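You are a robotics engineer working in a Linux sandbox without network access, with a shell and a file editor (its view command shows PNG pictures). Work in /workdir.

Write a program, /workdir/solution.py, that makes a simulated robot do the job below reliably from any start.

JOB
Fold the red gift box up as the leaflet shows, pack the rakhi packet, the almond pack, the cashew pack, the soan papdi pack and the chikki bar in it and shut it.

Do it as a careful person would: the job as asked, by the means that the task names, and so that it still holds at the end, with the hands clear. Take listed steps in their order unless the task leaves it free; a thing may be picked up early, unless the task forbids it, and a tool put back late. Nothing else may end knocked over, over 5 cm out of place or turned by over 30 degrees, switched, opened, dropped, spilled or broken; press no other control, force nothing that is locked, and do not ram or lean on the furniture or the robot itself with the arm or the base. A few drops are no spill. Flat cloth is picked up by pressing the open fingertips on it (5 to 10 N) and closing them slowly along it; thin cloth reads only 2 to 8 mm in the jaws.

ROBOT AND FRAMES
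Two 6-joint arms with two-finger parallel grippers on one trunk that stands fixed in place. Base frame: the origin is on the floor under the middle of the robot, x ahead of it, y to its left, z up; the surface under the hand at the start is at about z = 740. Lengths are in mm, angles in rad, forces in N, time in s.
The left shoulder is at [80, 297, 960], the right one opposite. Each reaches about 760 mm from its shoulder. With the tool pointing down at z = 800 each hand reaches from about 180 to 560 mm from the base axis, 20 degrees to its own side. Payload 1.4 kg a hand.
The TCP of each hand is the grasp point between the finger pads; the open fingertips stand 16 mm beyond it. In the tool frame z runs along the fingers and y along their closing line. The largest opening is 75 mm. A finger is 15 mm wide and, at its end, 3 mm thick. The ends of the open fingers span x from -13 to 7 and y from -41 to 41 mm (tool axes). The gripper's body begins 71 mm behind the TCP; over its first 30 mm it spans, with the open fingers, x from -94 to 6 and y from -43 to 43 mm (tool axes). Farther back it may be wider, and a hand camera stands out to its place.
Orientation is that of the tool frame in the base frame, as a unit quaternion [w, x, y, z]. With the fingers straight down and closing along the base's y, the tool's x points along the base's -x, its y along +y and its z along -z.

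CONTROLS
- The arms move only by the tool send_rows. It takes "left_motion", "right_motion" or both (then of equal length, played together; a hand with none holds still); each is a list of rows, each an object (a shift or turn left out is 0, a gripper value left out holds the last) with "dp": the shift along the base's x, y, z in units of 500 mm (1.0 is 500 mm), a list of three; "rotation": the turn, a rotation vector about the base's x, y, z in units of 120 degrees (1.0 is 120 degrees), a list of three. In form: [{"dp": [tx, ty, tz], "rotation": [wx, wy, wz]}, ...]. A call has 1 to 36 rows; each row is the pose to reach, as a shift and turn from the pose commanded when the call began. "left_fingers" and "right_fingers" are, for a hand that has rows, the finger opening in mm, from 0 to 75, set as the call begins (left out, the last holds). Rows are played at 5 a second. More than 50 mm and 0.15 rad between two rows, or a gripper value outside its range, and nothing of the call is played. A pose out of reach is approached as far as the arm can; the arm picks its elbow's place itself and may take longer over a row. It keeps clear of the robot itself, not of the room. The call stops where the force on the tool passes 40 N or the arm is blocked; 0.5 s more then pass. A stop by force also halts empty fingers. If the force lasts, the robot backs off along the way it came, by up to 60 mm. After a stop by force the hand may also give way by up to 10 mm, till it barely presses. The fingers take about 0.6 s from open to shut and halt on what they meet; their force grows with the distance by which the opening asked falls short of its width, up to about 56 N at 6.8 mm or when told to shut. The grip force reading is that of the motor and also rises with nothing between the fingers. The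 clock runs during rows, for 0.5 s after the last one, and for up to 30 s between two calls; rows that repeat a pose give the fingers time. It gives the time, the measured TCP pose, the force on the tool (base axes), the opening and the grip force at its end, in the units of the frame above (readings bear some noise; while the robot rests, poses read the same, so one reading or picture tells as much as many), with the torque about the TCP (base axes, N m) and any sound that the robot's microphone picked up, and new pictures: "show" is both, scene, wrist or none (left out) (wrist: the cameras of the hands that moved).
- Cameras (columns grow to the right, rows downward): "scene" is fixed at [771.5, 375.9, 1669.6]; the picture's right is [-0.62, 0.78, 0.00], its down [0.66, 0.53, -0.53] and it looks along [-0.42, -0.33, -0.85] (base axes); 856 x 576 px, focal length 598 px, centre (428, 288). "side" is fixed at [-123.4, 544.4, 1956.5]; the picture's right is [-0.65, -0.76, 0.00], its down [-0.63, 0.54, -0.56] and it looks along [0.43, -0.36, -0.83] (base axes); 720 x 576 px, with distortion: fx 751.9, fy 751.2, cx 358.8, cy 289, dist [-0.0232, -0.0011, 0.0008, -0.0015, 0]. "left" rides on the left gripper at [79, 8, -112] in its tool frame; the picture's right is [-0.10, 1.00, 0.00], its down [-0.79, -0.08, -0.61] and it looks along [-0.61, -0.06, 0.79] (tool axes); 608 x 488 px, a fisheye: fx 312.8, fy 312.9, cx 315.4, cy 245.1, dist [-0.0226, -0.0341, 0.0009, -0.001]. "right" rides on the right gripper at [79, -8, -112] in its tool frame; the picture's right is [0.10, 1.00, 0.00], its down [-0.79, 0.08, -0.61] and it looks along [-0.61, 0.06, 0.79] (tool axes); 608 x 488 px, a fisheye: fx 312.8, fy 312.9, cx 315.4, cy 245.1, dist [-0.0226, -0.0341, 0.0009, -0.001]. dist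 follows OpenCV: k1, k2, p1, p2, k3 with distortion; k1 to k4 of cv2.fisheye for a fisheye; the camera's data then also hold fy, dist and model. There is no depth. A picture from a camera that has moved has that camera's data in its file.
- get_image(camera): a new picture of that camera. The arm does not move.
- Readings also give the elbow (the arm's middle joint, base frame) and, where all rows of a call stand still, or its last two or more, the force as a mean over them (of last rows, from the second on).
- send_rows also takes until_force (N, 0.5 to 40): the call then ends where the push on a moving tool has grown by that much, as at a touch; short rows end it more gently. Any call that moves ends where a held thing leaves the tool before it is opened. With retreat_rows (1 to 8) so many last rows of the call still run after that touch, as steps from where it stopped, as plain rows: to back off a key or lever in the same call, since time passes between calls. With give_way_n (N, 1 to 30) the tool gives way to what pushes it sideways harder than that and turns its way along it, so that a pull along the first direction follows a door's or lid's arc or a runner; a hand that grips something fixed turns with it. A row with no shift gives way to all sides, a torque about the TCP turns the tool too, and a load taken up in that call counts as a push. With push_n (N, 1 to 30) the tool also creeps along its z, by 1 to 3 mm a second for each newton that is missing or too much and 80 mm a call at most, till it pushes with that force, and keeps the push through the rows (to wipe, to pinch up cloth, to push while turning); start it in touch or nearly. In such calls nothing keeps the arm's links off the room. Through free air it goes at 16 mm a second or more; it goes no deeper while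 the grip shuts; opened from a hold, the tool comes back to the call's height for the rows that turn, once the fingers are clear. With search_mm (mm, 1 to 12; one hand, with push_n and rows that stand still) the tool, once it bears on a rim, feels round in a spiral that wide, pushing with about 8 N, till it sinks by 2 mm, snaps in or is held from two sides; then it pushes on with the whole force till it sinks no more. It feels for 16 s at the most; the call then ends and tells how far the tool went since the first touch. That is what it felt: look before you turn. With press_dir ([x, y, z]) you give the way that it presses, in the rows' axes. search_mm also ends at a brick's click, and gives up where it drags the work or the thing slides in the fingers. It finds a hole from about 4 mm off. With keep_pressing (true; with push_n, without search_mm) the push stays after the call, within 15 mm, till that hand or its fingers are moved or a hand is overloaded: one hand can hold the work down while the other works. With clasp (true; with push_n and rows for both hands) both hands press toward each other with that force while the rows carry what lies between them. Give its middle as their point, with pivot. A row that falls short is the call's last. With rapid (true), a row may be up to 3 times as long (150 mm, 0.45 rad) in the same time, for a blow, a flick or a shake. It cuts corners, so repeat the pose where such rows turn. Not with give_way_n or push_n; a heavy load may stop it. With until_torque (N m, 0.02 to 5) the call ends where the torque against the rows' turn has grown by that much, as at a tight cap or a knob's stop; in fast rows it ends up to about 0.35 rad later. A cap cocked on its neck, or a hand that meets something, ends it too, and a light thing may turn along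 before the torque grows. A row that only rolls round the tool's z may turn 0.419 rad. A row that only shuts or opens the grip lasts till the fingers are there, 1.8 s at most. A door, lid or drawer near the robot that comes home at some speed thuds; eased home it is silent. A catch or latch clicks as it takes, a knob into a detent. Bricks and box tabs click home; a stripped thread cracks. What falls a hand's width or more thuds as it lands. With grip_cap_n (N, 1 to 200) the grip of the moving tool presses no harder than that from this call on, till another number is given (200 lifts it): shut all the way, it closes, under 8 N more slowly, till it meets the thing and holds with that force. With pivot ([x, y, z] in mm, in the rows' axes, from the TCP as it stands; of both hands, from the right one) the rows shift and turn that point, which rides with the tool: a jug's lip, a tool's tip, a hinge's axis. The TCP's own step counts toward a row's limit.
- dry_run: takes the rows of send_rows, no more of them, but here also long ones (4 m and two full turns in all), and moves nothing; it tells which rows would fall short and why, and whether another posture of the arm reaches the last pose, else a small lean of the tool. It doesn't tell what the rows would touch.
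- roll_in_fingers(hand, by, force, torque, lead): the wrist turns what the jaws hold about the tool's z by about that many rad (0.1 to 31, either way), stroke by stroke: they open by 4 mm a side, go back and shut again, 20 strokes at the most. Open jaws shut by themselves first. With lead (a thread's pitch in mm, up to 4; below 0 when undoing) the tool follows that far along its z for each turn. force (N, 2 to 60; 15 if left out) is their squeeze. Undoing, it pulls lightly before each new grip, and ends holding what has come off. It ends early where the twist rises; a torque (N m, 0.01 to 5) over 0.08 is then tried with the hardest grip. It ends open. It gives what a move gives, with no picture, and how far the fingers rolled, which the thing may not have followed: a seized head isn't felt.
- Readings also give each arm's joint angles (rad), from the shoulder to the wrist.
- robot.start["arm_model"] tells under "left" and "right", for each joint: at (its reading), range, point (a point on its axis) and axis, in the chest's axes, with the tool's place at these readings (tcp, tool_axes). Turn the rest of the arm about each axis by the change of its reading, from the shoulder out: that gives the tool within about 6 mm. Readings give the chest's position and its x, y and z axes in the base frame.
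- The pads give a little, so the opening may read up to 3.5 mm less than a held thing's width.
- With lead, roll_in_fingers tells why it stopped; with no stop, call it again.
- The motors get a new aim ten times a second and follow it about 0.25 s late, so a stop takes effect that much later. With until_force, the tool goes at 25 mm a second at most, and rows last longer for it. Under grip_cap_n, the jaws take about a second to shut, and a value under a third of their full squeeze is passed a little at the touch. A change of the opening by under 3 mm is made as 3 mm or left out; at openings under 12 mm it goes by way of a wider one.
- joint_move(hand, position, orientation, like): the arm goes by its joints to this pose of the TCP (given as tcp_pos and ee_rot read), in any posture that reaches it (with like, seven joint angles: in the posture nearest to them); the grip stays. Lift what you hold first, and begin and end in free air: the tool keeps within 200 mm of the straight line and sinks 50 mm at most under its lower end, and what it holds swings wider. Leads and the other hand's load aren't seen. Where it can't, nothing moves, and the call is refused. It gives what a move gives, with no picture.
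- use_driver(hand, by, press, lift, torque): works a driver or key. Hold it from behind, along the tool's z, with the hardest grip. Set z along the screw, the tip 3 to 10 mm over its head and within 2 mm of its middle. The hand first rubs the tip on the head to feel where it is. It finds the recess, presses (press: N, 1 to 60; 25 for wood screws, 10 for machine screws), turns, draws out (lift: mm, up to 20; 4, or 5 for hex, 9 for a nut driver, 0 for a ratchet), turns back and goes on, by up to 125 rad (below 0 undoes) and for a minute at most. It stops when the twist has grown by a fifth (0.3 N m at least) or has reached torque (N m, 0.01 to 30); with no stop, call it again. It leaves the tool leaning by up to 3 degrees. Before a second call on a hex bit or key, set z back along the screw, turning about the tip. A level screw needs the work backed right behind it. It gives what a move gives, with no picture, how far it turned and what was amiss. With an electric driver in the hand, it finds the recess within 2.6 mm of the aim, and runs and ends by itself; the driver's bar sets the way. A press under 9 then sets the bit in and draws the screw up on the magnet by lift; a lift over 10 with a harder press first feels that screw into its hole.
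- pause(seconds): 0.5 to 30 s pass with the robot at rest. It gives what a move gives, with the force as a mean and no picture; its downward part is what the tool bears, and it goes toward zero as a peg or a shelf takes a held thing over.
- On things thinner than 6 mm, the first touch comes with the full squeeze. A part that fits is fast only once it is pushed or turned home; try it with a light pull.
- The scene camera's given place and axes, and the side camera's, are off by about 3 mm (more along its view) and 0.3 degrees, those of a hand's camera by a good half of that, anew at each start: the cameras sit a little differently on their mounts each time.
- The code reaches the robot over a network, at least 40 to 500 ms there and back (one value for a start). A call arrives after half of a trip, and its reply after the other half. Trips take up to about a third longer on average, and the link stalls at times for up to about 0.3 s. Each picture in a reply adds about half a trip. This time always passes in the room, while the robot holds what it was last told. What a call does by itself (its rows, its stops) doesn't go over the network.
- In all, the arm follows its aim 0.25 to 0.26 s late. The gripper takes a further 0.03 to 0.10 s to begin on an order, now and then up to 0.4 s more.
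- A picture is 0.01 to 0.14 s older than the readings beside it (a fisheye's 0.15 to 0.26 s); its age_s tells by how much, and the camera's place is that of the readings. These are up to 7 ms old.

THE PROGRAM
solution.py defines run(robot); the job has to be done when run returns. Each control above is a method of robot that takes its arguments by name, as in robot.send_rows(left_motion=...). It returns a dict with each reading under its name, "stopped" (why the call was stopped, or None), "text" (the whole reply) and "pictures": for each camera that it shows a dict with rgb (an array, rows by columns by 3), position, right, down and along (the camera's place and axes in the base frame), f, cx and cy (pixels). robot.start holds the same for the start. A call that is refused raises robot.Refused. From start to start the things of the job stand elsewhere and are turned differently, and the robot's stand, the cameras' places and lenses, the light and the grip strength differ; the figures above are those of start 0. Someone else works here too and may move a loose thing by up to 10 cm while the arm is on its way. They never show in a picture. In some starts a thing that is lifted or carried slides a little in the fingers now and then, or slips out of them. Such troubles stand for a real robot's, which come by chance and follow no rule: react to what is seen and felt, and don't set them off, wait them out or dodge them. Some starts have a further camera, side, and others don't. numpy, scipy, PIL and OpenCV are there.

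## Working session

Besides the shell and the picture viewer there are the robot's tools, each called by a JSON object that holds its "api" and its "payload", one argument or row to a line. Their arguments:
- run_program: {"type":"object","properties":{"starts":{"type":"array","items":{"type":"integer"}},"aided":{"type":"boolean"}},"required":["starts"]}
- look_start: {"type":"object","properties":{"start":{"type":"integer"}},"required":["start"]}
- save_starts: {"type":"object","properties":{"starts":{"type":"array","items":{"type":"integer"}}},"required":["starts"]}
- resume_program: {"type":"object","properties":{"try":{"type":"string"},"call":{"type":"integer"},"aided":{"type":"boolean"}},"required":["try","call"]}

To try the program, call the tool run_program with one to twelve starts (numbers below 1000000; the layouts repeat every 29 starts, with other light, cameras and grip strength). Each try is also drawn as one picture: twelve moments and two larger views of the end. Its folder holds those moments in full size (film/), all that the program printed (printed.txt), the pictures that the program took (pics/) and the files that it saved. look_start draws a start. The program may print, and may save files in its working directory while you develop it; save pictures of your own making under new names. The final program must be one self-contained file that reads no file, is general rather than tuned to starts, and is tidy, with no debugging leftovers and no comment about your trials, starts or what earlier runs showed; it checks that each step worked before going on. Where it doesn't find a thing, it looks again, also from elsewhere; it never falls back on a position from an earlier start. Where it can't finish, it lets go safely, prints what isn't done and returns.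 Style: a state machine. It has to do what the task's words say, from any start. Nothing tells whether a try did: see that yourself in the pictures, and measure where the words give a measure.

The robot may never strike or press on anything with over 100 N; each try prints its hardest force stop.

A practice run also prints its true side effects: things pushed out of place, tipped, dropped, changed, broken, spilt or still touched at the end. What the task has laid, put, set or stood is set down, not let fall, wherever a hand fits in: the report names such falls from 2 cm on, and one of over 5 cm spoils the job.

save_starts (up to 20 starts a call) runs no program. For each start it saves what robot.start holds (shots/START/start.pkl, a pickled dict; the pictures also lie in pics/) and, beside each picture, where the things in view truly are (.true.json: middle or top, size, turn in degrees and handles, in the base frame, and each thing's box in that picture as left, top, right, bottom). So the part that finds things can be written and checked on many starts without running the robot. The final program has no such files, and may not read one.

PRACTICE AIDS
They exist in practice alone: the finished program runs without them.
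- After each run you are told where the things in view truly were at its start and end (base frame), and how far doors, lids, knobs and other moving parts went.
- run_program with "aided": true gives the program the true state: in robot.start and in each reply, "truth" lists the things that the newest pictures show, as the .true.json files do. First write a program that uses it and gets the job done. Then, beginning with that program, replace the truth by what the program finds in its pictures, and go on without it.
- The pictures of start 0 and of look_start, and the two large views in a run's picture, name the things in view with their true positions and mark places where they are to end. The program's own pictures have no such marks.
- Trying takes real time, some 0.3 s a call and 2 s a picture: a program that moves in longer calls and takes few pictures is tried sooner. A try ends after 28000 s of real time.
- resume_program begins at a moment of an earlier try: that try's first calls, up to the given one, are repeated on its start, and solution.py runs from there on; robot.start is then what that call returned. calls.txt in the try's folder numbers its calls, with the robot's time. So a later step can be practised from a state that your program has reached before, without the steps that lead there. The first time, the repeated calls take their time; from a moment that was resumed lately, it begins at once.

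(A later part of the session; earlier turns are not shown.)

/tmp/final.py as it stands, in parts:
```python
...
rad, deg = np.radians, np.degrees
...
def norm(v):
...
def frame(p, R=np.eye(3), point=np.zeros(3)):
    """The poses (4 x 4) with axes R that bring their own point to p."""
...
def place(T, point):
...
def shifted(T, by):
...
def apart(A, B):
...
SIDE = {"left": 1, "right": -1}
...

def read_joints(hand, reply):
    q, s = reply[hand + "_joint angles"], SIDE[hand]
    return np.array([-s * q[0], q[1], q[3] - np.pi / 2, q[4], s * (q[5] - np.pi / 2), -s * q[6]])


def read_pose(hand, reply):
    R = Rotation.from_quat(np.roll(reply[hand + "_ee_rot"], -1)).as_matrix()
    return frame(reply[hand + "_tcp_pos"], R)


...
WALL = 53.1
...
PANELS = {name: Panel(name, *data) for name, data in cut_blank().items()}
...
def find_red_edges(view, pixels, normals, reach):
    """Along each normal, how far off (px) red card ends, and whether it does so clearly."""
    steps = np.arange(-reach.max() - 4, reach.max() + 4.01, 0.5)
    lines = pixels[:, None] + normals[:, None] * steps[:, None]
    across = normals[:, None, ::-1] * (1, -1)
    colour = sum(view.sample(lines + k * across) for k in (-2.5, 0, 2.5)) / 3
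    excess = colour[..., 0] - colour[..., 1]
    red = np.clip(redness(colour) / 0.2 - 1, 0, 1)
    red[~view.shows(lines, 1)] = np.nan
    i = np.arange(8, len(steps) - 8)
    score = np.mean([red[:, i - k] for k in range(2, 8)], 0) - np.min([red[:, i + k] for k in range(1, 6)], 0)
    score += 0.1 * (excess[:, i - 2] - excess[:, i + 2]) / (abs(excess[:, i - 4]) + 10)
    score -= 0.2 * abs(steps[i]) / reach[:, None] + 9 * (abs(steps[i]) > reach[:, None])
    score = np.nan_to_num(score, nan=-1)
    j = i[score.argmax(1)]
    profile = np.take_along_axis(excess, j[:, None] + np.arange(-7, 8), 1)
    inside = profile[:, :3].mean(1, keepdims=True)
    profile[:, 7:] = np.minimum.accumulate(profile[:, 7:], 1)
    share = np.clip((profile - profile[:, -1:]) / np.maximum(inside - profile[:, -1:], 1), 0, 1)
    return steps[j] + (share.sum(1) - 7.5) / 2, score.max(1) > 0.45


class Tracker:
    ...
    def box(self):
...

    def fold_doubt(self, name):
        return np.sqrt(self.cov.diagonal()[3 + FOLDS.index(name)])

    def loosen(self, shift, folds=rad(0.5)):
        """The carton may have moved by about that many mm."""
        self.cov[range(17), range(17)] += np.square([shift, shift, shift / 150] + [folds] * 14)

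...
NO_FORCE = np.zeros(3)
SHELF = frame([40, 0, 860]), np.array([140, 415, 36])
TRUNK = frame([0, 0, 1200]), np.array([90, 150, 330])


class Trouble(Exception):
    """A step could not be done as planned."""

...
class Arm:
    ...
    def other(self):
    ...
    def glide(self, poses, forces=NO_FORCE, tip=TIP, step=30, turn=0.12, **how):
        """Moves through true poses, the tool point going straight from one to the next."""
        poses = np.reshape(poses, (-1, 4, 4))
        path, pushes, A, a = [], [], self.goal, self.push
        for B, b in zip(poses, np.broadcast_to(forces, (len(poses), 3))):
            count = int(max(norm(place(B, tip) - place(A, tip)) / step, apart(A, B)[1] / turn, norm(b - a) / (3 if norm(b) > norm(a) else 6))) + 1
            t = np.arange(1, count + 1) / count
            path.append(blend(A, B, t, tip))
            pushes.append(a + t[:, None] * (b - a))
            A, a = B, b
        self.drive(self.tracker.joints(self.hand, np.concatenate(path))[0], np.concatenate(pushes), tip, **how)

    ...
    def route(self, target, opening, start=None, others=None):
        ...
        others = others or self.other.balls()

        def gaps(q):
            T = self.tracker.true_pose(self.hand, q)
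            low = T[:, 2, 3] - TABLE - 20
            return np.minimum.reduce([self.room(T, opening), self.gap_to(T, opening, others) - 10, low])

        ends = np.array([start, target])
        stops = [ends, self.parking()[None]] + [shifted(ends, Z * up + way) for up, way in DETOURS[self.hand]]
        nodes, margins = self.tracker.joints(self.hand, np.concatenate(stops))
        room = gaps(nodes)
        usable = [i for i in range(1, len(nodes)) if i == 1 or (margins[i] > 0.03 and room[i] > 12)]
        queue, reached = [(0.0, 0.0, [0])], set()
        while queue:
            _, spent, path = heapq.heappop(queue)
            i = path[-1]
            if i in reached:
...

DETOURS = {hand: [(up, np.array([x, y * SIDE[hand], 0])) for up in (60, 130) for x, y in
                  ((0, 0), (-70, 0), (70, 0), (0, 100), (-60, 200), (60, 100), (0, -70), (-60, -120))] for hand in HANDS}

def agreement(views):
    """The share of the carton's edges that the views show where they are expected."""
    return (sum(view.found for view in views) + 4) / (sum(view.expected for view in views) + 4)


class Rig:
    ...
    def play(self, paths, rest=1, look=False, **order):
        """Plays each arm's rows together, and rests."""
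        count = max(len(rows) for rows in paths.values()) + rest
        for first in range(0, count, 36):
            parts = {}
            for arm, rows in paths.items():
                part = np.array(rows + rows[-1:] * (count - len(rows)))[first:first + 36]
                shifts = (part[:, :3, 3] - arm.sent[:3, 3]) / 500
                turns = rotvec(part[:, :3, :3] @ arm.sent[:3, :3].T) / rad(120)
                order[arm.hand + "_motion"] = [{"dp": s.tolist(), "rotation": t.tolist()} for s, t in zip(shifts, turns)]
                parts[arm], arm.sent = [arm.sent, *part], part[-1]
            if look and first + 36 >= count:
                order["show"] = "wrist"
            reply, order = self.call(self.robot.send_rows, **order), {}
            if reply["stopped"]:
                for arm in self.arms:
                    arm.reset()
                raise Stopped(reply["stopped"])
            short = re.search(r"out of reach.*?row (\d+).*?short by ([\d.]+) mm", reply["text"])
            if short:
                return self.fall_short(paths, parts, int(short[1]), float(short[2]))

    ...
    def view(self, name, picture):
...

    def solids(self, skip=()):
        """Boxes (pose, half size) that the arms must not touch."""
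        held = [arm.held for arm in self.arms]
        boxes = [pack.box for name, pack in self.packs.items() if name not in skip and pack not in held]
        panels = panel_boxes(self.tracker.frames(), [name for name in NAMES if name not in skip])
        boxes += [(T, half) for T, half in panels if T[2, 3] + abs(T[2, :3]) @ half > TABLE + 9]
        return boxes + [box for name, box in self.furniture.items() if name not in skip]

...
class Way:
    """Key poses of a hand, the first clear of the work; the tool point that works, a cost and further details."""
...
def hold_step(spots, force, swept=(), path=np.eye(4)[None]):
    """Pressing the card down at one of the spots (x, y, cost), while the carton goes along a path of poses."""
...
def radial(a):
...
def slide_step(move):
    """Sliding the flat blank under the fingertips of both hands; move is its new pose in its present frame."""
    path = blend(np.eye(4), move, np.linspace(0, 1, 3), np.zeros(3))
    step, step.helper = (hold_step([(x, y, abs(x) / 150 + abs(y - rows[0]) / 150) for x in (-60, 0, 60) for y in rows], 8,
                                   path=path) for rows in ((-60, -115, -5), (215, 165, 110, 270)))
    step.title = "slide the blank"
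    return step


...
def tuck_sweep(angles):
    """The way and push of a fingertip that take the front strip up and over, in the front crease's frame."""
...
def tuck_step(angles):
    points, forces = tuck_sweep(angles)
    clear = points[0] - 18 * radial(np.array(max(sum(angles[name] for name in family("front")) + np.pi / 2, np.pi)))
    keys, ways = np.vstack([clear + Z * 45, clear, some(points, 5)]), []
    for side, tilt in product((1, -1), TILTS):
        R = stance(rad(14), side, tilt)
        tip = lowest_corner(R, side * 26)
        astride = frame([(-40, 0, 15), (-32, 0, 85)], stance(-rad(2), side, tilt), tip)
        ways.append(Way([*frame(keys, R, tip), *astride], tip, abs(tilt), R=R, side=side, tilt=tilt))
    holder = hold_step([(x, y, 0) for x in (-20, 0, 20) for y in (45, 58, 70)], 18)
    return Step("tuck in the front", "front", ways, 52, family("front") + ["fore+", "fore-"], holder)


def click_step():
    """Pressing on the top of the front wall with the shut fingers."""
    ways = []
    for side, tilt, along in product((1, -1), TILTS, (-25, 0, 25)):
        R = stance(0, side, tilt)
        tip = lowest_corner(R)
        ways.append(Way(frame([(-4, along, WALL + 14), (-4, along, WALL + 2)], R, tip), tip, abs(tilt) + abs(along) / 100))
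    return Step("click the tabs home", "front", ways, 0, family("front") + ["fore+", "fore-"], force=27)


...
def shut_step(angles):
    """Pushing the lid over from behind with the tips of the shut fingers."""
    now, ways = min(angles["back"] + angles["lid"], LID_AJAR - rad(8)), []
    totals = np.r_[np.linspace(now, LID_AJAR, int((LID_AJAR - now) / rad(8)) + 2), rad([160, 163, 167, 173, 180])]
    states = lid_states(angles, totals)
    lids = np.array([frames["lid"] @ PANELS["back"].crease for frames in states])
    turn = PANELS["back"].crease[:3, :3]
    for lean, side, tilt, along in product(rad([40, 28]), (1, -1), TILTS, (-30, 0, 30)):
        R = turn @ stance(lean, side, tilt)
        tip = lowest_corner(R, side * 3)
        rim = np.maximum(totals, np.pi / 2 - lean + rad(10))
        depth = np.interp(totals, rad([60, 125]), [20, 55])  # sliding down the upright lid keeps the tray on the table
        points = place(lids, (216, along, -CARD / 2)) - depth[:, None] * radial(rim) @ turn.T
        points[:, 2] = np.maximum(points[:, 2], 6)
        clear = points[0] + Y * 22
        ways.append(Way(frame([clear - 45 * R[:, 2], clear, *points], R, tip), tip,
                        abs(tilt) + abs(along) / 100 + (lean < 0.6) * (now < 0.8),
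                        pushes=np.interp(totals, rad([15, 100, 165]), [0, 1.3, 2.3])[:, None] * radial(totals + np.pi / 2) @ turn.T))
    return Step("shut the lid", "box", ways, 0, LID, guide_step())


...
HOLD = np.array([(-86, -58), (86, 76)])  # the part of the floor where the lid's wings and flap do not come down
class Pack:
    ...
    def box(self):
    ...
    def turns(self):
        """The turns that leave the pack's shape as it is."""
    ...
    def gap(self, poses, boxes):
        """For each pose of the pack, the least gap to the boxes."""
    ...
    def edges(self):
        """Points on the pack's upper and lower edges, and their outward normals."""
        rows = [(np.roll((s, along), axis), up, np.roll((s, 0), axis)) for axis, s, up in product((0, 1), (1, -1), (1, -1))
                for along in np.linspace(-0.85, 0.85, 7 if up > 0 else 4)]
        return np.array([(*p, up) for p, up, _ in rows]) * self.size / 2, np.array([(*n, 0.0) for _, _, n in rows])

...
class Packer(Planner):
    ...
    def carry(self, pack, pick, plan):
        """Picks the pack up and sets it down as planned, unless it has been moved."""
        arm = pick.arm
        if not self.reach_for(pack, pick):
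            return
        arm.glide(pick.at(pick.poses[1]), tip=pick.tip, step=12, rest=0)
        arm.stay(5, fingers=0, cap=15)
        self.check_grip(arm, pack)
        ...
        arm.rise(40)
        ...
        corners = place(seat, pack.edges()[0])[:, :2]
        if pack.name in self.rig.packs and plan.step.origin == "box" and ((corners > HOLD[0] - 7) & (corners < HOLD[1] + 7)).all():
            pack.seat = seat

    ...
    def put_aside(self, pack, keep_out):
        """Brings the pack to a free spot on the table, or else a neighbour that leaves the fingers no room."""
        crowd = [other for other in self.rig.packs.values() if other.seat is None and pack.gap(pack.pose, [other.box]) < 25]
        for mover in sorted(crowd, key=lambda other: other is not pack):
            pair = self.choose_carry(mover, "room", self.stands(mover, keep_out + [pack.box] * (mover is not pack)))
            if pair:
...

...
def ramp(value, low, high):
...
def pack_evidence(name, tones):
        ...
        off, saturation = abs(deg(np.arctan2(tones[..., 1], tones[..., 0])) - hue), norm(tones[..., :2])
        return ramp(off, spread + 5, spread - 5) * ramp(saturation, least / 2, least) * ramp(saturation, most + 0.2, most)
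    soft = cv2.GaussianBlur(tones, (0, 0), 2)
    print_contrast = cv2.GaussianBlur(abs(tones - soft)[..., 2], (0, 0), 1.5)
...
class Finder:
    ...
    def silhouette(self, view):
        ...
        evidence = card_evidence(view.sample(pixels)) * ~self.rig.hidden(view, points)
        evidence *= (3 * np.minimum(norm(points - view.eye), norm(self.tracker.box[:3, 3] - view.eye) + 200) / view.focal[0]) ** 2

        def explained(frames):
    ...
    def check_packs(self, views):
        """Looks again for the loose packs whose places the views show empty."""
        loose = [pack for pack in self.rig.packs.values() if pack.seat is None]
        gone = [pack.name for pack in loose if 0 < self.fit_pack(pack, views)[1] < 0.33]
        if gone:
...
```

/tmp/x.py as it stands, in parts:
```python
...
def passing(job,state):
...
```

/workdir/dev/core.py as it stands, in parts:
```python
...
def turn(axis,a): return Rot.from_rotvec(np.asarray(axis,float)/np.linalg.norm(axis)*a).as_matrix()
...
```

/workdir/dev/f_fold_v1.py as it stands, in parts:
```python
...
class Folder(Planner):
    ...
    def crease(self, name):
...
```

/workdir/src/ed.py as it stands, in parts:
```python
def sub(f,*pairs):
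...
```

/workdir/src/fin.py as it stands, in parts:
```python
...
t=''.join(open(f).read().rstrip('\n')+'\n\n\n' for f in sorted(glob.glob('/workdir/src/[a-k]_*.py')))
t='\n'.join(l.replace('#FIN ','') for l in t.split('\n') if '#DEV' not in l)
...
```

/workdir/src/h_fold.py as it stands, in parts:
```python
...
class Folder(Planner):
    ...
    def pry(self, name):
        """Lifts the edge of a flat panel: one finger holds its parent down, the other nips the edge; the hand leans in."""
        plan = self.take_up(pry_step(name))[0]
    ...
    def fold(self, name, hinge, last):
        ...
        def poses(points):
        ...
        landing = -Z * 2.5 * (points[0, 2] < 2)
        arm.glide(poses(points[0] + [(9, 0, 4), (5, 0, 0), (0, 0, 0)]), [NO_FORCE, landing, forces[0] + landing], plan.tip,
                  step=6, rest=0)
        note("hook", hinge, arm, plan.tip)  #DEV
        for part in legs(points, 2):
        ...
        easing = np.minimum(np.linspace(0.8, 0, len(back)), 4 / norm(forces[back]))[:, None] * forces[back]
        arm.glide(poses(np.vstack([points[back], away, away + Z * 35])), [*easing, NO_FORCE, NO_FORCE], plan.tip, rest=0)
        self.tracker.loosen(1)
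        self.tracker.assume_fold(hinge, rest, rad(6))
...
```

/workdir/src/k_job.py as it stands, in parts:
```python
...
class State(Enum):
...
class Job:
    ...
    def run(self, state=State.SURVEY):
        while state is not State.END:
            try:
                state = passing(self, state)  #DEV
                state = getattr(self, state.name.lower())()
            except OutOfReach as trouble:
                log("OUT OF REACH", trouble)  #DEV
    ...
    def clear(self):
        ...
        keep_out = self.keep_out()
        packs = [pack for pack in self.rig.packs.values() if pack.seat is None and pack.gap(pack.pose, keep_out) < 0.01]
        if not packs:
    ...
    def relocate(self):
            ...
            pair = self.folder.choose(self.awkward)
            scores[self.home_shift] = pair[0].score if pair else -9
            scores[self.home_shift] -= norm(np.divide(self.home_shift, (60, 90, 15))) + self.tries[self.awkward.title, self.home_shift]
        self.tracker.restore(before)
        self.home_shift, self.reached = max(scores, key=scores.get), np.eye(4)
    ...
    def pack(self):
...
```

```bash
cd /workdir/src; cat > /tmp/e.py <<'E'
from ed import sub
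sub('a_kin.py',('def read_joints','def read_pose'),'')
sub('d_track.py',('    def fold_doubt','    def loosen'),'')
sub('e_arms.py',
'''            count = int(max(norm(place(B, tip) - place(A, tip)) / step, apart(A, B)[1] / turn, norm(b - a) / (3 if norm(b) > norm(a) else 6))) + 1
''','''            force_step = 3 if norm(b) > norm(a) else 6
            shift = norm(place(B, tip) - place(A, tip))
            count = int(max(shift / step, apart(A, B)[1] / turn, norm(b - a) / force_step)) + 1
''',
('DETOURS = {hand','\n\ndef agreement'),'',
'''TRUNK = frame([0, 0, 1200]), np.array([90, 150, 330])
''','''TRUNK = frame([0, 0, 1200]), np.array([90, 150, 330])
# Shifts (ahead, outward, up) from a way's ends to places where it may make a stop.
DETOURS = np.array([(x, y, z) for z in (60, 130) for x, y in
                    ((0, 0), (-70, 0), (70, 0), (0, 100), (-60, 200), (60, 100), (0, -70), (-60, -120))])
''',
'[shifted(ends, Z * up + way) for up, way in DETOURS[self.hand]]','[shifted(ends, by * (1, SIDE[self.hand], 1)) for by in DETOURS]',
'''[{"dp": s.tolist(), "rotation": t.tolist()} for s, t in zip(shifts, turns)]''','''[{"dp": s, "rotation": t} for s, t in zip(shifts.tolist(), turns.tolist())]''',
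'''                order[arm.hand + "_motion"] = [{"dp": s, "rotation": t} for s, t in zip(shifts.tolist(), turns.tolist())]
''','''                motion = [{"dp": shift.tolist(), "rotation": turn.tolist()} for shift, turn in zip(shifts, turns)]
                order[arm.hand + "_motion"] = motion
''')
sub('g_steps.py',
('    step, step.helper = (hold_step','    return step\n'),
'''    first, second = ([(x, y, (abs(x) + abs(y - rows[0])) / 150) for x in (-60, 0, 60) for y in rows]
                     for rows in ((-60, -115, -5), (215, 165, 110, 270)))
    step = hold_step(first, 8, path=path)
    step.title, step.helper = "slide the blank", hold_step(second, 8, path=path)
''',
'''        ways.append(Way(frame([(-4, along, WALL + 14), (-4, along, WALL + 2)], R, tip), tip, abs(tilt) + abs(along) / 100))
''','''        poses = frame([(-4, along, WALL + 14), (-4, along, WALL + 2)], R, tip)
        ways.append(Way(poses, tip, abs(tilt) + abs(along) / 100))
''',
'''        ways.append(Way(frame([clear - 45 * R[:, 2], clear, *points], R, tip), tip,
                        abs(tilt) + abs(along) / 100 + (lean < 0.6) * (now < 0.8),
                        pushes=np.interp(totals, rad([15, 100, 165]), [0, 1.3, 2.3])[:, None] * radial(totals + np.pi / 2) @ turn.T))
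''','''        cost = abs(tilt) + abs(along) / 100 + (lean < 0.6) * (now < 0.8)
        ways.append(Way(frame([clear - 45 * R[:, 2], clear, *points], R, tip), tip, cost, pushes=pushes))
''',
'''    turn = PANELS["back"].crease[:3, :3]
''','''    turn = PANELS["back"].crease[:3, :3]
    pushes = np.interp(totals, rad([15, 100, 165]), [0, 1.3, 2.3])[:, None] * radial(totals + np.pi / 2) @ turn.T
''',
'    points, forces = tuck_sweep(angles)\n    clear','    points = tuck_sweep(angles)[0]\n    clear')
sub('h_fold.py',
'"""Lifts the edge of a flat panel: one finger holds its parent down, the other nips the edge; the hand leans in."""','"""Lifts a flat panel\'s edge: one finger holds its parent down, the other nips the edge; the hand leans in."""',
'''        arm.glide(poses(points[0] + [(9, 0, 4), (5, 0, 0), (0, 0, 0)]), [NO_FORCE, landing, forces[0] + landing], plan.tip,
                  step=6, rest=0)
''','''        hooking = points[0] + [(9, 0, 4), (5, 0, 0), (0, 0, 0)]
        arm.glide(poses(hooking), [NO_FORCE, landing, forces[0] + landing], plan.tip, step=6, rest=0)
''',
'''        arm.glide(poses(np.vstack([points[back], away, away + Z * 35])), [*easing, NO_FORCE, NO_FORCE], plan.tip, rest=0)
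''','''        retreat = np.vstack([points[back], away, away + Z * 35])
        arm.glide(poses(retreat), [*easing, NO_FORCE, NO_FORCE], plan.tip, rest=0)
''')
sub('i_pack.py',
'''        rows = [(np.roll((s, along), axis), up, np.roll((s, 0), axis)) for axis, s, up in product((0, 1), (1, -1), (1, -1))
                for along in''','''        rows = [(np.roll((s, along), axis), up, np.roll((s, 0), axis))
                for axis, s, up in product((0, 1), (1, -1), (1, -1))
                for along in''',
'''        if pack.name in self.rig.packs and plan.step.origin == "box" and ((corners > HOLD[0] - 7) & (corners < HOLD[1] + 7)).all():
''','''        inside = ((corners > HOLD[0] - 7) & (corners < HOLD[1] + 7)).all()
        if pack.name in self.rig.packs and plan.step.origin == "box" and inside:
''',
'''        crowd = [other for other in self.rig.packs.values() if other.seat is None and pack.gap(pack.pose, [other.box]) < 25]
''','''        crowd = [other for other in self.rig.loose_packs() if pack.gap(pack.pose, [other.box]) < 25]
''')
sub('e_arms.py','''    def solids(self, skip=()):''','''    def loose_packs(self):
        return [pack for pack in self.packs.values() if pack.seat is None]

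    def solids(self, skip=()):''')
sub('j_see.py',
'''        return ramp(off, spread + 5, spread - 5) * ramp(saturation, least / 2, least) * ramp(saturation, most + 0.2, most)
''','''        saturated = ramp(saturation, least / 2, least) * ramp(saturation, most + 0.2, most)
        return ramp(off, spread + 5, spread - 5) * saturated
''',
'''        evidence *= (3 * np.minimum(norm(points - view.eye), norm(self.tracker.box[:3, 3] - view.eye) + 200) / view.focal[0]) ** 2
''','''        distance = np.minimum(norm(points - view.eye), norm(self.tracker.box[:3, 3] - view.eye) + 200)
        evidence *= (3 * distance / view.focal[0]) ** 2
''',
'''        loose = [pack for pack in self.rig.packs.values() if pack.seat is None]
        gone = [pack.name for pack in loose if''','''        gone = [pack.name for pack in self.rig.loose_packs() if''')
sub('k_job.py',
'''            scores[self.home_shift] = pair[0].score if pair else -9
            scores[self.home_shift] -= norm(np.divide(self.home_shift, (60, 90, 15))) + self.tries[self.awkward.title, self.home_shift]
''','''            cost = norm(np.divide(self.home_shift, (60, 90, 15))) + self.tries[self.awkward.title, self.home_shift]
            scores[self.home_shift] = (pair[0].score if pair else -9) - cost
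''',
'''[pack for pack in self.rig.packs.values() if pack.seat is None and pack.gap(pack.pose, keep_out) < 0.01]''','''[pack for pack in self.rig.loose_packs() if pack.gap(pack.pose, keep_out) < 0.01]''',
'''        while state is not State.END:
            try:
                state = passing(self, state)  #DEV
                state = getattr(self, state.name.lower())()
''','''        handlers = {State.SURVEY: self.survey, State.CLEAR: self.clear, State.CENTRE: self.centre,
                    State.SIDES: self.sides, State.EARS: self.ears, State.FRONT: self.front, State.LOCK: self.lock,
                    State.FLAPS: self.flaps, State.BACK: self.back, State.PACK: self.pack, State.SHUT: self.shut,
                    State.RELOCATE: self.relocate, State.RECOVER: self.recover, State.WITHDRAW: self.withdraw}
        while state is not State.END:
            try:
                state = passing(self, state)  #DEV
                state = handlers[state]()
''')
E
./pp /tmp/e.py; python3 fin.py /tmp/final.py; grep -n -B3 -A6 "^def agreement" /tmp/final.py; cat m.sh; R=5 ./b.sh END; ./m.sh 3 2>&1 | tail -5 | cut -c1-250
```

```text
once: []
undefined: set()
2426 lines; longest 120 ; >120: 0
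832-            self.follow(nodes, rest=0)
833-
834-
835:def agreement(views):
836-    """The share of the carton's edges that the views show where they are expected."""
837-    return (sum(view.found for view in views) + 4) / (sum(view.expected for view in views) + 4)
838-
839-
840-class Rig:
841-    """The robot, what it knows of the scene, and the calls between the two."""
#!/bin/bash
cd /workdir/src; python3 mock.py ${1:-12}; grep -v -e '   settle' -e '^[0-9]*   ' -e ' see ' -e ' CK ' /tmp/m/${1:-12}/out.txt | cut -c1-${W:-170} | tail -${2:-30}
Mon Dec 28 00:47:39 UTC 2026
308 t=618 PICK UP THE CHIKKI BAR  right score 1.33 at [-222.  408.   20.] z [0.53, 0.0, -0.85] x [-0.8, -0.0, -0.5] 
308 t=618 SET DOWN THE CHIKKI BAR  right score 1.37 at [ 6. 43. 40.] z [0.53, 0.02, -0.85] x [-0.8, -0.0, -0.5] 
320 PLACED chikki bar [389.5   7.  768.3] off [0. 0. 0.] seat [ 0.  43.  28.3] None
320 t=639 SHUT THE LID  right score 0.53 at [ -0. 321.  50.] z [-0.02, 0.47, -0.88] x [-1.0, -0.0, 0.0] | left score 1.92 at [  -0. -101.   53.] z [0.02, -0.59, -0.81] x 
340 END WITHDRAW t 683.6000000000004 {'look': 1, 'move the chikki bar aside': 1, 'slide the carton within reach': 0, 'pry up the inner': 1, 'pry up the wing+': 1, 'pry up
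```

{"api": "run_program", "payload": {
  "starts": [74,95,83,59,60,61,64,68,71,72,73,75],
  "aided": true
}}

```text
start 74: the program ran to its end; ended at 1024 s after 476 calls; force stops 0; side effects: none; picture: runs/069_start74/film.png
truly, at the start (base frame, mm): red gift box middle [359.0, 44.0, 741.0], turned 175.0 degrees; rakhi packet middle [380.0, 415.0, 748.0], turned -87.0 degrees; red gift box inside top [359.0, 42.0, 743.0], turned 175.0 degrees; almond pack middle [274.0, 304.0, 750.0], turned -147.0 degrees; cashew pack middle [496.0, 343.0, 750.0], turned 149.0 degrees; soan papdi pack middle [593.0, 172.0, 750.0], turned -5.0 degrees; chikki bar middle [275.0, -394.0, 748.0], turned 21.0 degrees; red gift box right back ear middle [221.0, -56.0, 741.0], turned to 0.0 degrees (shut 90.0, open 0.0); red gift box back wall middle [348.0, -69.0, 741.0], turned to -0.0 degrees (shut 90.0, open 0.0); red gift box right side middle [232.0, 56.0, 741.0], turned to 0.0 degrees (shut 90.0, open 0.0); red gift box inner wall middle [375.0, 216.0, 741.0], turned to -0.0 degrees (shut 90.0, open 0.0); red gift box wall top middle [373.0, 186.0, 741.0], turned to -0.0 degrees (shut 90.0, open 0.0); red gift box right front ear middle [242.0, 168.0, 741.0], turned to -0.0 degrees (shut 90.0, open 0.0); red gift box right lid wing middle [221.0, -169.0, 741.0], turned to 0.0 degrees (shut 90.0, open 0.0); red gift box front wall middle [370.0, 157.0, 741.0], turned to -0.0 degrees (shut 90.0, open 0.0); red gift box lid middle [338.0, -176.0, 741.0], turned to 0.0 degrees (shut 90.0, open 0.0)
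truly, at the end (base frame, mm): red gift box wall top middle [385.0, 132.0, 795.0], turned to 81.7 degrees (shut 90.0, open 0.0); red gift box front wall middle [385.0, 135.0, 768.0], turned to 89.5 degrees (shut 90.0, open 0.0); red gift box inner wall middle [385.0, 128.0, 769.0], turned to 97.4 degrees (shut 90.0, open 0.0); red gift box lid flap middle [385.0, 123.0, 768.0], turned to 86.0 degrees (shut 90.0, open 0.0); red gift box lid middle [389.0, 41.0, 792.0], turned to 93.8 degrees (shut 90.0, open 0.0); red gift box right back ear middle [320.0, -38.0, 768.0], turned to 89.5 degrees (shut 90.0, open 0.0); red gift box right side middle [287.0, 44.0, 768.0], turned to 89.7 degrees (shut 90.0, open 0.0); red gift box right lid wing middle [293.0, 40.0, 772.0], turned to 93.9 degrees (shut 90.0, open 0.0); red gift box back wall middle [392.0, -39.0, 768.0], turned to 87.7 degrees (shut 90.0, open 0.0); red gift box left lid wing middle [484.0, 48.0, 772.0], turned to 95.6 degrees (shut 90.0, open 0.0); red gift box left side middle [490.0, 53.0, 768.0], turned to 89.7 degrees (shut 90.0, open 0.0)
truly, parts that move: red gift box right back ear turns from 90 (shut) to 0 (open) degrees: 0 at the start, -78.9 to 172 on the way, 89.5 at the end; red gift box back wall turns from 90 (shut) to 0 (open) degrees: -0 at the start, -3.6 to 90.5 on the way, 87.7 at the end; red gift box right side turns from 90 (shut) to 0 (open) degrees: 0 at the start, 0 to 161.6 on the way, 89.7 at the end; red gift box inner wall turns from 90 (shut) to 0 (open) degrees: -0 at the start, -0.3 to 108.9 on the way, 97.4 at the end; red gift box wall top turns from 90 (shut) to 0 (open) degrees: -0 at the start, -0.3 to 97.7 on the way, 81.7 at the end; red gift box right front ear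 turns from 90 (shut) to 0 (open) degrees: -0 at the start, -78.4 to 172 on the way, 89.6 at the end; red gift box right lid wing turns from 90 (shut) to 0 (open) degrees: 0 at the start, 0 to 172 on the way, 93.9 at the end; red gift box front wall turns from 90 (shut) to 0 (open) degrees: -0 at the start, -0.2 to 90.5 on the way, 89.5 at the end
Trouble: stopped in row 5 (left hand): the held thing left the tool; the commanded pose is now the measured one
Trouble: stopped in row 2 (left hand): the held thing left the tool; the commanded pose is now the measured one
The box is folded, packed and shut.

start 95: the program ran to its end; ended at 924 s after 462 calls; force stops 0; side effects: none; picture: runs/069_start95/film.png
truly, at the start (base frame, mm): red gift box middle [331.0, -85.0, 741.0], turned -159.0 degrees; rakhi packet middle [543.0, 63.0, 748.0], turned 50.0 degrees; red gift box inside top [332.0, -86.0, 743.0], turned -159.0 degrees; almond pack middle [413.0, 304.0, 750.0], turned 106.0 degrees; cashew pack middle [303.0, 227.0, 750.0], turned -6.0 degrees; soan papdi pack middle [412.0, 195.0, 750.0], turned 126.0 degrees; chikki bar middle [468.0, -501.0, 748.0], turned 75.0 degrees; red gift box back wall middle [372.0, -190.0, 741.0], turned to -0.0 degrees (shut 90.0, open 0.0); red gift box inner wall middle [268.0, 76.0, 741.0], turned to -0.0 degrees (shut 90.0, open 0.0); red gift box wall top middle [279.0, 48.0, 741.0], turned to -0.0 degrees (shut 90.0, open 0.0); red gift box front wall middle [290.0, 21.0, 741.0], turned to -0.0 degrees (shut 90.0, open 0.0); red gift box left front ear middle [409.0, 66.0, 741.0], turned to -0.0 degrees (shut 90.0, open 0.0); red gift box right back ear middle [253.0, -236.0, 741.0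], turned to 0.0 degrees (shut 90.0, open 0.0); red gift box left back ear middle [491.0, -143.0, 741.0], turned to 0.0 degrees (shut 90.0, open 0.0); red gift box lid middle [411.0, -291.0, 741.0], turned to 0.0 degrees (shut 90.0, open 0.0); red gift box right side middle [212.0, -132.0, 741.0], turned to 0.0 degrees (shut 90.0, open 0.0)
truly, at the end (base frame, mm): red gift box wall top middle [379.0, 134.0, 795.0], turned to 80.7 degrees (shut 90.0, open 0.0); red gift box front wall middle [379.0, 137.0, 768.0], turned to 89.5 degrees (shut 90.0, open 0.0); red gift box inner wall middle [379.0, 130.0, 770.0], turned to 98.4 degrees (shut 90.0, open 0.0); red gift box lid flap middle [380.0, 126.0, 769.0], turned to 86.3 degrees (shut 90.0, open 0.0); red gift box lid middle [384.0, 44.0, 793.0], turned to 93.5 degrees (shut 90.0, open 0.0); red gift box right side middle [282.0, 45.0, 768.0], turned to 89.7 degrees (shut 90.0, open 0.0); red gift box right lid wing middle [288.0, 41.0, 772.0], turned to 92.7 degrees (shut 90.0, open 0.0); red gift box right back ear middle [316.0, -37.0, 768.0], turned to 89.5 degrees (shut 90.0, open 0.0); red gift box back wall middle [388.0, -37.0, 768.0], turned to 87.7 degrees (shut 90.0, open 0.0); red gift box left lid wing middle [479.0, 52.0, 772.0], turned to 95.1 degrees (shut 90.0, open 0.0); red gift box left side middle [485.0, 56.0, 768.0], turned to 89.7 degrees (shut 90.0, open 0.0)
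truly, parts that move: red gift box back wall turns from 90 (shut) to 0 (open) degrees: -0 at the start, -4.4 to 90.5 on the way, 87.7 at the end; red gift box inner wall turns from 90 (shut) to 0 (open) degrees: -0 at the start, -0.2 to 107.5 on the way, 98.4 at the end; red gift box wall top turns from 90 (shut) to 0 (open) degrees: -0 at the start, -0 to 97.3 on the way, 80.7 at the end; red gift box front wall turns from 90 (shut) to 0 (open) degrees: -0 at the start, -0.3 to 90.5 on the way, 89.5 at the end; red gift box left front ear turns from 90 (shut) to 0 (open) degrees: -0 at the start, -77.1 to 169.3 on the way, 89.6 at the end; red gift box right back ear turns from 90 (shut) to 0 (open) degrees: 0 at the start, -78.8 to 171.9 on the way, 89.5 at the end; red gift box left back ear turns from 90 (shut) to 0 (open) degrees: 0 at the start, -77.5 to 165 on the way, 85 at the end; red gift box lid turns from 90 (shut) to 0 (open) degrees: 0 at the start, -1.4 to 94.1 on the way, 93.5 at the end
The box is folded, packed and shut.

start 83: the program ran to its end; ended at 1158 s after 503 calls; force stops 1, the hardest at 40 N; side effects: none; picture: runs/069_start83/film.png
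truly, at the start (base frame, mm): red gift box middle [495.0, -93.0, 741.0], turned 166.0 degrees; rakhi packet middle [459.0, 185.0, 748.0], turned 9.0 degrees; red gift box inside top [495.0, -94.0, 743.0], turned 166.0 degrees; almond pack middle [574.0, 237.0, 750.0], turned -61.0 degrees; cashew pack middle [666.0, 167.0, 750.0], turned -101.0 degrees; soan papdi pack middle [329.0, 216.0, 750.0], turned -28.0 degrees; chikki bar middle [426.0, -522.0, 748.0], turned 150.0 degrees; red gift box lid flap middle [418.0, -408.0, 741.0], turned to 0.0 degrees (shut 90.0, open 0.0); red gift box right lid wing middle [327.0, -283.0, 741.0], turned to 0.0 degrees (shut 90.0, open 0.0); red gift box lid middle [442.0, -308.0, 741.0], turned to 0.0 degrees (shut 90.0, open 0.0); red gift box right back ear middle [344.0, -172.0, 741.0], turned to 0.0 degrees (shut 90.0, open 0.0); red gift box left lid wing middle [556.0, -339.0, 741.0], turned to 0.0 degrees (shut 90.0, open 0.0); red gift box back wall middle [468.0, -203.0, 741.0], turned to -0.0 degrees (shut 90.0, open 0.0)
truly, at the end (base frame, mm): red gift box middle [380.0, 49.0, 741.0], turned -176.0 degrees; red gift box wall top middle [373.0, 132.0, 795.0], turned to 82.5 degrees (shut 90.0, open 0.0); red gift box front wall middle [373.0, 135.0, 768.0], turned to 89.5 degrees (shut 90.0, open 0.0); red gift box inner wall middle [373.0, 128.0, 769.0], turned to 96.6 degrees (shut 90.0, open 0.0); red gift box lid flap middle [374.0, 124.0, 774.0], turned to 87.8 degrees (shut 90.0, open 0.0); red gift box lid middle [380.0, 42.0, 795.0], turned to 91.9 degrees (shut 90.0, open 0.0); red gift box right back ear middle [314.0, -40.0, 768.0], turned to 89.5 degrees (shut 90.0, open 0.0); red gift box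 right lid wing middle [284.0, 38.0, 775.0], turned to 93.5 degrees (shut 90.0, open 0.0); red gift box right side middle [278.0, 41.0, 768.0], turned to 89.6 degrees (shut 90.0, open 0.0); red gift box back wall middle [386.0, -39.0, 768.0], turned to 87.6 degrees (shut 90.0, open 0.0); red gift box left lid wing middle [474.0, 53.0, 775.0], turned to 96.0 degrees (shut 90.0, open 0.0); red gift box left side middle [481.0, 57.0, 768.0], turned to 89.7 degrees (shut 90.0, open 0.0)
truly, parts that move: red gift box lid flap turns from 90 (shut) to 0 (open) degrees: 0 at the start, 0 to 153.9 on the way, 87.8 at the end; red gift box right lid wing turns from 90 (shut) to 0 (open) degrees: 0 at the start, 0 to 172 on the way, 93.5 at the end; red gift box lid turns from 90 (shut) to 0 (open) degrees: 0 at the start, -1.3 to 92.8 on the way, 91.9 at the end; red gift box right back ear turns from 90 (shut) to 0 (open) degrees: 0 at the start, -78.8 to 171.6 on the way, 89.5 at the end; red gift box left lid wing turns from 90 (shut) to 0 (open) degrees: 0 at the start, 0 to 172 on the way, 96 at the end; red gift box back wall turns from 90 (shut) to 0 (open) degrees: -0 at the start, -4 to 90.5 on the way, 87.6 at the end; red gift box right front ear turns from 90 (shut) to 0 (open) degrees: -0 at the start, -78.8 to 169 on the way, 89.6 at the end; red gift box inner wall turns from 90 (shut) to 0 (open) degrees: -0 at the start, -0.3 to 105.4 on the way, 96.6 at the end
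Trouble: stopped in row 4 (left hand): the force on the tool passed its limit at 40 N (the readings are from after the stop); the commanded pose is now the measured one
The box is folded, packed and shut.

start 59: the program ran to its end; ended at 914 s after 476 calls; force stops 1, the hardest at 40 N; side effects: none; picture: runs/069_start59/film.png
truly, at the start (base frame, mm): red gift box middle [479.0, 5.0, 741.0], turned 179.0 degrees; rakhi packet middle [337.0, 292.0, 748.0], turned -92.0 degrees; red gift box inside top [479.0, 3.0, 743.0], turned 179.0 degrees; almond pack middle [432.0, 383.0, 750.0], turned 160.0 degrees; cashew pack middle [711.0, 219.0, 750.0], turned -159.0 degrees; soan papdi pack middle [524.0, 281.0, 750.0], turned -178.0 degrees; chikki bar middle [322.0, -445.0, 748.0], turned -1.0 degrees; red gift box right front ear middle [352.0, 119.0, 741.0], turned to -0.0 degrees (shut 90.0, open 0.0); red gift box inner wall middle [481.0, 178.0, 741.0], turned to -0.0 degrees (shut 90.0, open 0.0); red gift box wall top middle [481.0, 148.0, 741.0], turned to -0.0 degrees (shut 90.0, open 0.0); red gift box lid flap middle [475.0, -320.0, 741.0], turned to 0.0 degrees (shut 90.0, open 0.0); red gift box front wall middle [481.0, 118.0, 741.0], turned to -0.0 degrees (shut 90.0, open 0.0); red gift box right side middle [351.0, 7.0, 741.0], turned to 0.0 degrees (shut 90.0, open 0.0); red gift box right lid wing middle [358.0, -218.0, 741.0], turned to 0.0 degrees (shut 90.0, open 0.0); red gift box lid middle [476.0, -216.0, 741.0], turned to 0.0 degrees (shut 90.0, open 0.0); red gift box left front ear middle [608.0, 116.0, 741.0], turned to -0.0 degrees (shut 90.0, open 0.0)
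truly, at the end (base frame, mm): red gift box middle [388.0, 54.0, 741.0], turned -176.0 degrees; red gift box wall top middle [383.0, 138.0, 795.0], turned to 80.3 degrees (shut 90.0, open 0.0); red gift box front wall middle [382.0, 141.0, 768.0], turned to 89.6 degrees (shut 90.0, open 0.0); red gift box inner wall middle [383.0, 134.0, 770.0], turned to 98.8 degrees (shut 90.0, open 0.0); red gift box lid flap middle [383.0, 129.0, 769.0], turned to 86.4 degrees (shut 90.0, open 0.0); red gift box lid middle [388.0, 47.0, 793.0], turned to 93.4 degrees (shut 90.0, open 0.0); red gift box right side middle [287.0, 48.0, 768.0], turned to 89.7 degrees (shut 90.0, open 0.0); red gift box right lid wing middle [293.0, 44.0, 772.0], turned to 93.0 degrees (shut 90.0, open 0.0); red gift box right back ear middle [321.0, -34.0, 768.0], turned to 89.5 degrees (shut 90.0, open 0.0); red gift box back wall middle [394.0, -33.0, 768.0], turned to 87.7 degrees (shut 90.0, open 0.0); red gift box left side middle [489.0, 61.0, 768.0], turned to 89.7 degrees (shut 90.0, open 0.0)
truly, parts that move: red gift box right front ear turns from 90 (shut) to 0 (open) degrees: -0 at the start, -78.9 to 172 on the way, 89.6 at the end; red gift box inner wall turns from 90 (shut) to 0 (open) degrees: -0 at the start, -0.2 to 109.7 on the way, 98.8 at the end; red gift box wall top turns from 90 (shut) to 0 (open) degrees: -0 at the start, -0 to 97.4 on the way, 80.3 at the end; red gift box lid flap turns from 90 (shut) to 0 (open) degrees: 0 at the start, 0 to 154 on the way, 86.4 at the end; red gift box front wall turns from 90 (shut) to 0 (open) degrees: -0 at the start, -0.3 to 90.5 on the way, 89.6 at the end; red gift box right side turns from 90 (shut) to 0 (open) degrees: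 0 at the start, 0 to 161.4 on the way, 89.7 at the end; red gift box right lid wing turns from 90 (shut) to 0 (open) degrees: 0 at the start, 0 to 172 on the way, 93 at the end; red gift box lid turns from 90 (shut) to 0 (open) degrees: 0 at the start, -1.2 to 94.2 on the way, 93.4 at the end
Trouble: stopped in row 4 (left hand): the force on the tool passed its limit at 40 N (the readings are from after the stop); the commanded pose is now the measured one
The box is folded, packed and shut.

start 60: the program ran to its end; ended at 890 s after 451 calls; force stops 0; side effects: none; picture: runs/069_start60/film.png
truly, at the start (base frame, mm): red gift box middle [480.0, 141.0, 741.0], turned 149.0 degrees; rakhi packet middle [525.0, 489.0, 748.0], turned -24.0 degrees; red gift box inside top [480.0, 140.0, 743.0], turned 149.0 degrees; almond pack middle [557.0, 329.0, 753.0], turned 178.0 degrees; cashew pack middle [378.0, 386.0, 750.0], turned -137.0 degrees; soan papdi pack middle [689.0, 343.0, 750.0], turned 165.0 degrees; chikki bar middle [562.0, -331.0, 748.0], turned -140.0 degrees; red gift box right lid wing middle [264.0, 9.0, 741.0], turned to 0.0 degrees (shut 90.0, open 0.0); red gift box lid middle [366.0, -49.0, 741.0], turned to 0.0 degrees (shut 90.0, open 0.0); red gift box right back ear middle [313.0, 111.0, 741.0], turned to 0.0 degrees (shut 90.0, open 0.0); red gift box lid flap middle [313.0, -137.0, 741.0], turned to 0.0 degrees (shut 90.0, open 0.0); red gift box back wall middle [422.0, 44.0, 741.0], turned to 0.0 degrees (shut 90.0, open 0.0); red gift box right front ear middle [429.0, 303.0, 742.0], turned to -0.0 degrees (shut 90.0, open 0.0); red gift box right side middle [371.0, 207.0, 741.0], turned to 0.0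 degrees (shut 90.0, open 0.0); red gift box left lid wing middle [465.0, -112.0, 741.0], turned to 0.0 degrees (shut 90.0, open 0.0); red gift box left back ear middle [532.0, -22.0, 741.0], turned to 0.0 degrees (shut 90.0, open 0.0)
truly, at the end (base frame, mm): red gift box wall top middle [383.0, 133.0, 795.0], turned to 82.1 degrees (shut 90.0, open 0.0); red gift box front wall middle [383.0, 136.0, 768.0], turned to 89.5 degrees (shut 90.0, open 0.0); red gift box inner wall middle [384.0, 129.0, 769.0], turned to 97.0 degrees (shut 90.0, open 0.0); red gift box lid flap middle [384.0, 125.0, 772.0], turned to 87.2 degrees (shut 90.0, open 0.0); red gift box lid middle [387.0, 42.0, 794.0], turned to 92.5 degrees (shut 90.0, open 0.0); red gift box right lid wing middle [291.0, 42.0, 774.0], turned to 93.9 degrees (shut 90.0, open 0.0); red gift box right side middle [285.0, 45.0, 768.0], turned to 89.6 degrees (shut 90.0, open 0.0); red gift box right back ear middle [318.0, -37.0, 768.0], turned to 89.5 degrees (shut 90.0, open 0.0); red gift box back wall middle [390.0, -38.0, 768.0], turned to 87.6 degrees (shut 90.0, open 0.0); red gift box left lid wing middle [482.0, 50.0, 774.0], turned to 94.3 degrees (shut 90.0, open 0.0); red gift box left side middle [488.0, 54.0, 768.0], turned to 89.6 degrees (shut 90.0, open 0.0)
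truly, parts that move: red gift box right lid wing turns from 90 (shut) to 0 (open) degrees: 0 at the start, 0 to 172 on the way, 93.9 at the end; red gift box lid turns from 90 (shut) to 0 (open) degrees: 0 at the start, -1.2 to 93.4 on the way, 92.5 at the end; red gift box right back ear turns from 90 (shut) to 0 (open) degrees: 0 at the start, -76.4 to 169.8 on the way, 89.5 at the end; red gift box lid flap turns from 90 (shut) to 0 (open) degrees: 0 at the start, 0 to 155 on the way, 87.2 at the end; red gift box back wall turns from 90 (shut) to 0 (open) degrees: 0 at the start, -2.4 to 90.5 on the way, 87.6 at the end; red gift box right front ear turns from 90 (shut) to 0 (open) degrees: -0 at the start, -78.9 to 172 on the way, 89.6 at the end; red gift box right side turns from 90 (shut) to 0 (open) degrees: 0 at the start, -0.1 to 161.3 on the way, 89.6 at the end; red gift box left lid wing turns from 90 (shut) to 0 (open) degrees: 0 at the start, 0 to 172 on the way, 94.3 at the end
The box is folded, packed and shut.

start 61: the program ran to its end; ended at 810 s after 421 calls; force stops 1, the hardest at 40 N; side effects: none; picture: runs/069_start61/film.png
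truly, at the start (base frame, mm): red gift box middle [471.0, 51.0, 741.0], turned -168.0 degrees; rakhi packet middle [327.0, 381.0, 748.0], turned 61.0 degrees; red gift box inside top [471.0, 49.0, 743.0], turned -168.0 degrees; almond pack middle [468.0, 396.0, 750.0], turned 22.0 degrees; cashew pack middle [441.0, 301.0, 750.0], turned -155.0 degrees; soan papdi pack middle [593.0, 425.0, 750.0], turned 56.0 degrees; chikki bar middle [511.0, -354.0, 748.0], turned 160.0 degrees; red gift box inner wall middle [436.0, 220.0, 741.0], turned to -0.0 degrees (shut 90.0, open 0.0); red gift box wall top middle [442.0, 191.0, 741.0], turned to -0.0 degrees (shut 90.0, open 0.0); red gift box front wall middle [448.0, 162.0, 741.0], turned to -0.0 degrees (shut 90.0, open 0.0); red gift box right lid wing middle [401.0, -193.0, 741.0], turned to 0.0 degrees (shut 90.0, open 0.0); red gift box right front ear middle [323.0, 135.0, 741.0], turned to -0.0 degrees (shut 90.0, open 0.0); red gift box lid flap middle [536.0, -267.0, 741.0], turned to 0.0 degrees (shut 90.0, open 0.0); red gift box left front ear middle [573.0, 187.0, 741.0], turned to -0.0 degrees (shut 90.0, open 0.0); red gift box lid middle [515.0, -166.0, 741.0], turned to 0.0 degrees (shut 90.0, open 0.0); red gift box right back ear middle [368.0, -85.0, 741.0], turned to 0.0 degrees (shut 90.0, open 0.0)
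truly, at the end (base frame, mm): red gift box wall top middle [381.0, 137.0, 795.0], turned to 82.4 degrees (shut 90.0, open 0.0); red gift box front wall middle [381.0, 140.0, 768.0], turned to 89.5 degrees (shut 90.0, open 0.0); red gift box inner wall middle [381.0, 133.0, 769.0], turned to 96.8 degrees (shut 90.0, open 0.0); red gift box lid flap middle [381.0, 129.0, 769.0], turned to 86.3 degrees (shut 90.0, open 0.0); red gift box lid middle [384.0, 46.0, 793.0], turned to 93.5 degrees (shut 90.0, open 0.0); red gift box right side middle [282.0, 50.0, 768.0], turned to 89.7 degrees (shut 90.0, open 0.0); red gift box right lid wing middle [288.0, 46.0, 772.0], turned to 92.1 degrees (shut 90.0, open 0.0); red gift box right back ear middle [314.0, -33.0, 768.0], turned to 89.5 degrees (shut 90.0, open 0.0); red gift box back wall middle [387.0, -34.0, 768.0], turned to 87.7 degrees (shut 90.0, open 0.0); red gift box left lid wing middle [479.0, 53.0, 772.0], turned to 94.2 degrees (shut 90.0, open 0.0); red gift box left side middle [485.0, 57.0, 768.0], turned to 89.7 degrees (shut 90.0, open 0.0)
truly, parts that move: red gift box inner wall turns from 90 (shut) to 0 (open) degrees: -0 at the start, -0.2 to 109.3 on the way, 96.8 at the end; red gift box wall top turns from 90 (shut) to 0 (open) degrees: -0 at the start, -0 to 97.1 on the way, 82.4 at the end; red gift box front wall turns from 90 (shut) to 0 (open) degrees: -0 at the start, -0.3 to 90.5 on the way, 89.5 at the end; red gift box right lid wing turns from 90 (shut) to 0 (open) degrees: 0 at the start, 0 to 172 on the way, 92.1 at the end; red gift box right front ear turns from 90 (shut) to 0 (open) degrees: -0 at the start, -78.8 to 170.3 on the way, 89.6 at the end; red gift box lid flap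 turns from 90 (shut) to 0 (open) degrees: 0 at the start, 0 to 148.4 on the way, 86.3 at the end; red gift box left front ear turns from 90 (shut) to 0 (open) degrees: -0 at the start, -77.4 to 168 on the way, 89.6 at the end; red gift box lid turns from 90 (shut) to 0 (open) degrees: 0 at the start, -1.3 to 94.2 on the way, 93.5 at the end
The box is folded, packed and shut.

start 64: the program ran to its end; ended at 849 s after 441 calls; force stops 0; side effects: none; picture: runs/069_start64/film.png
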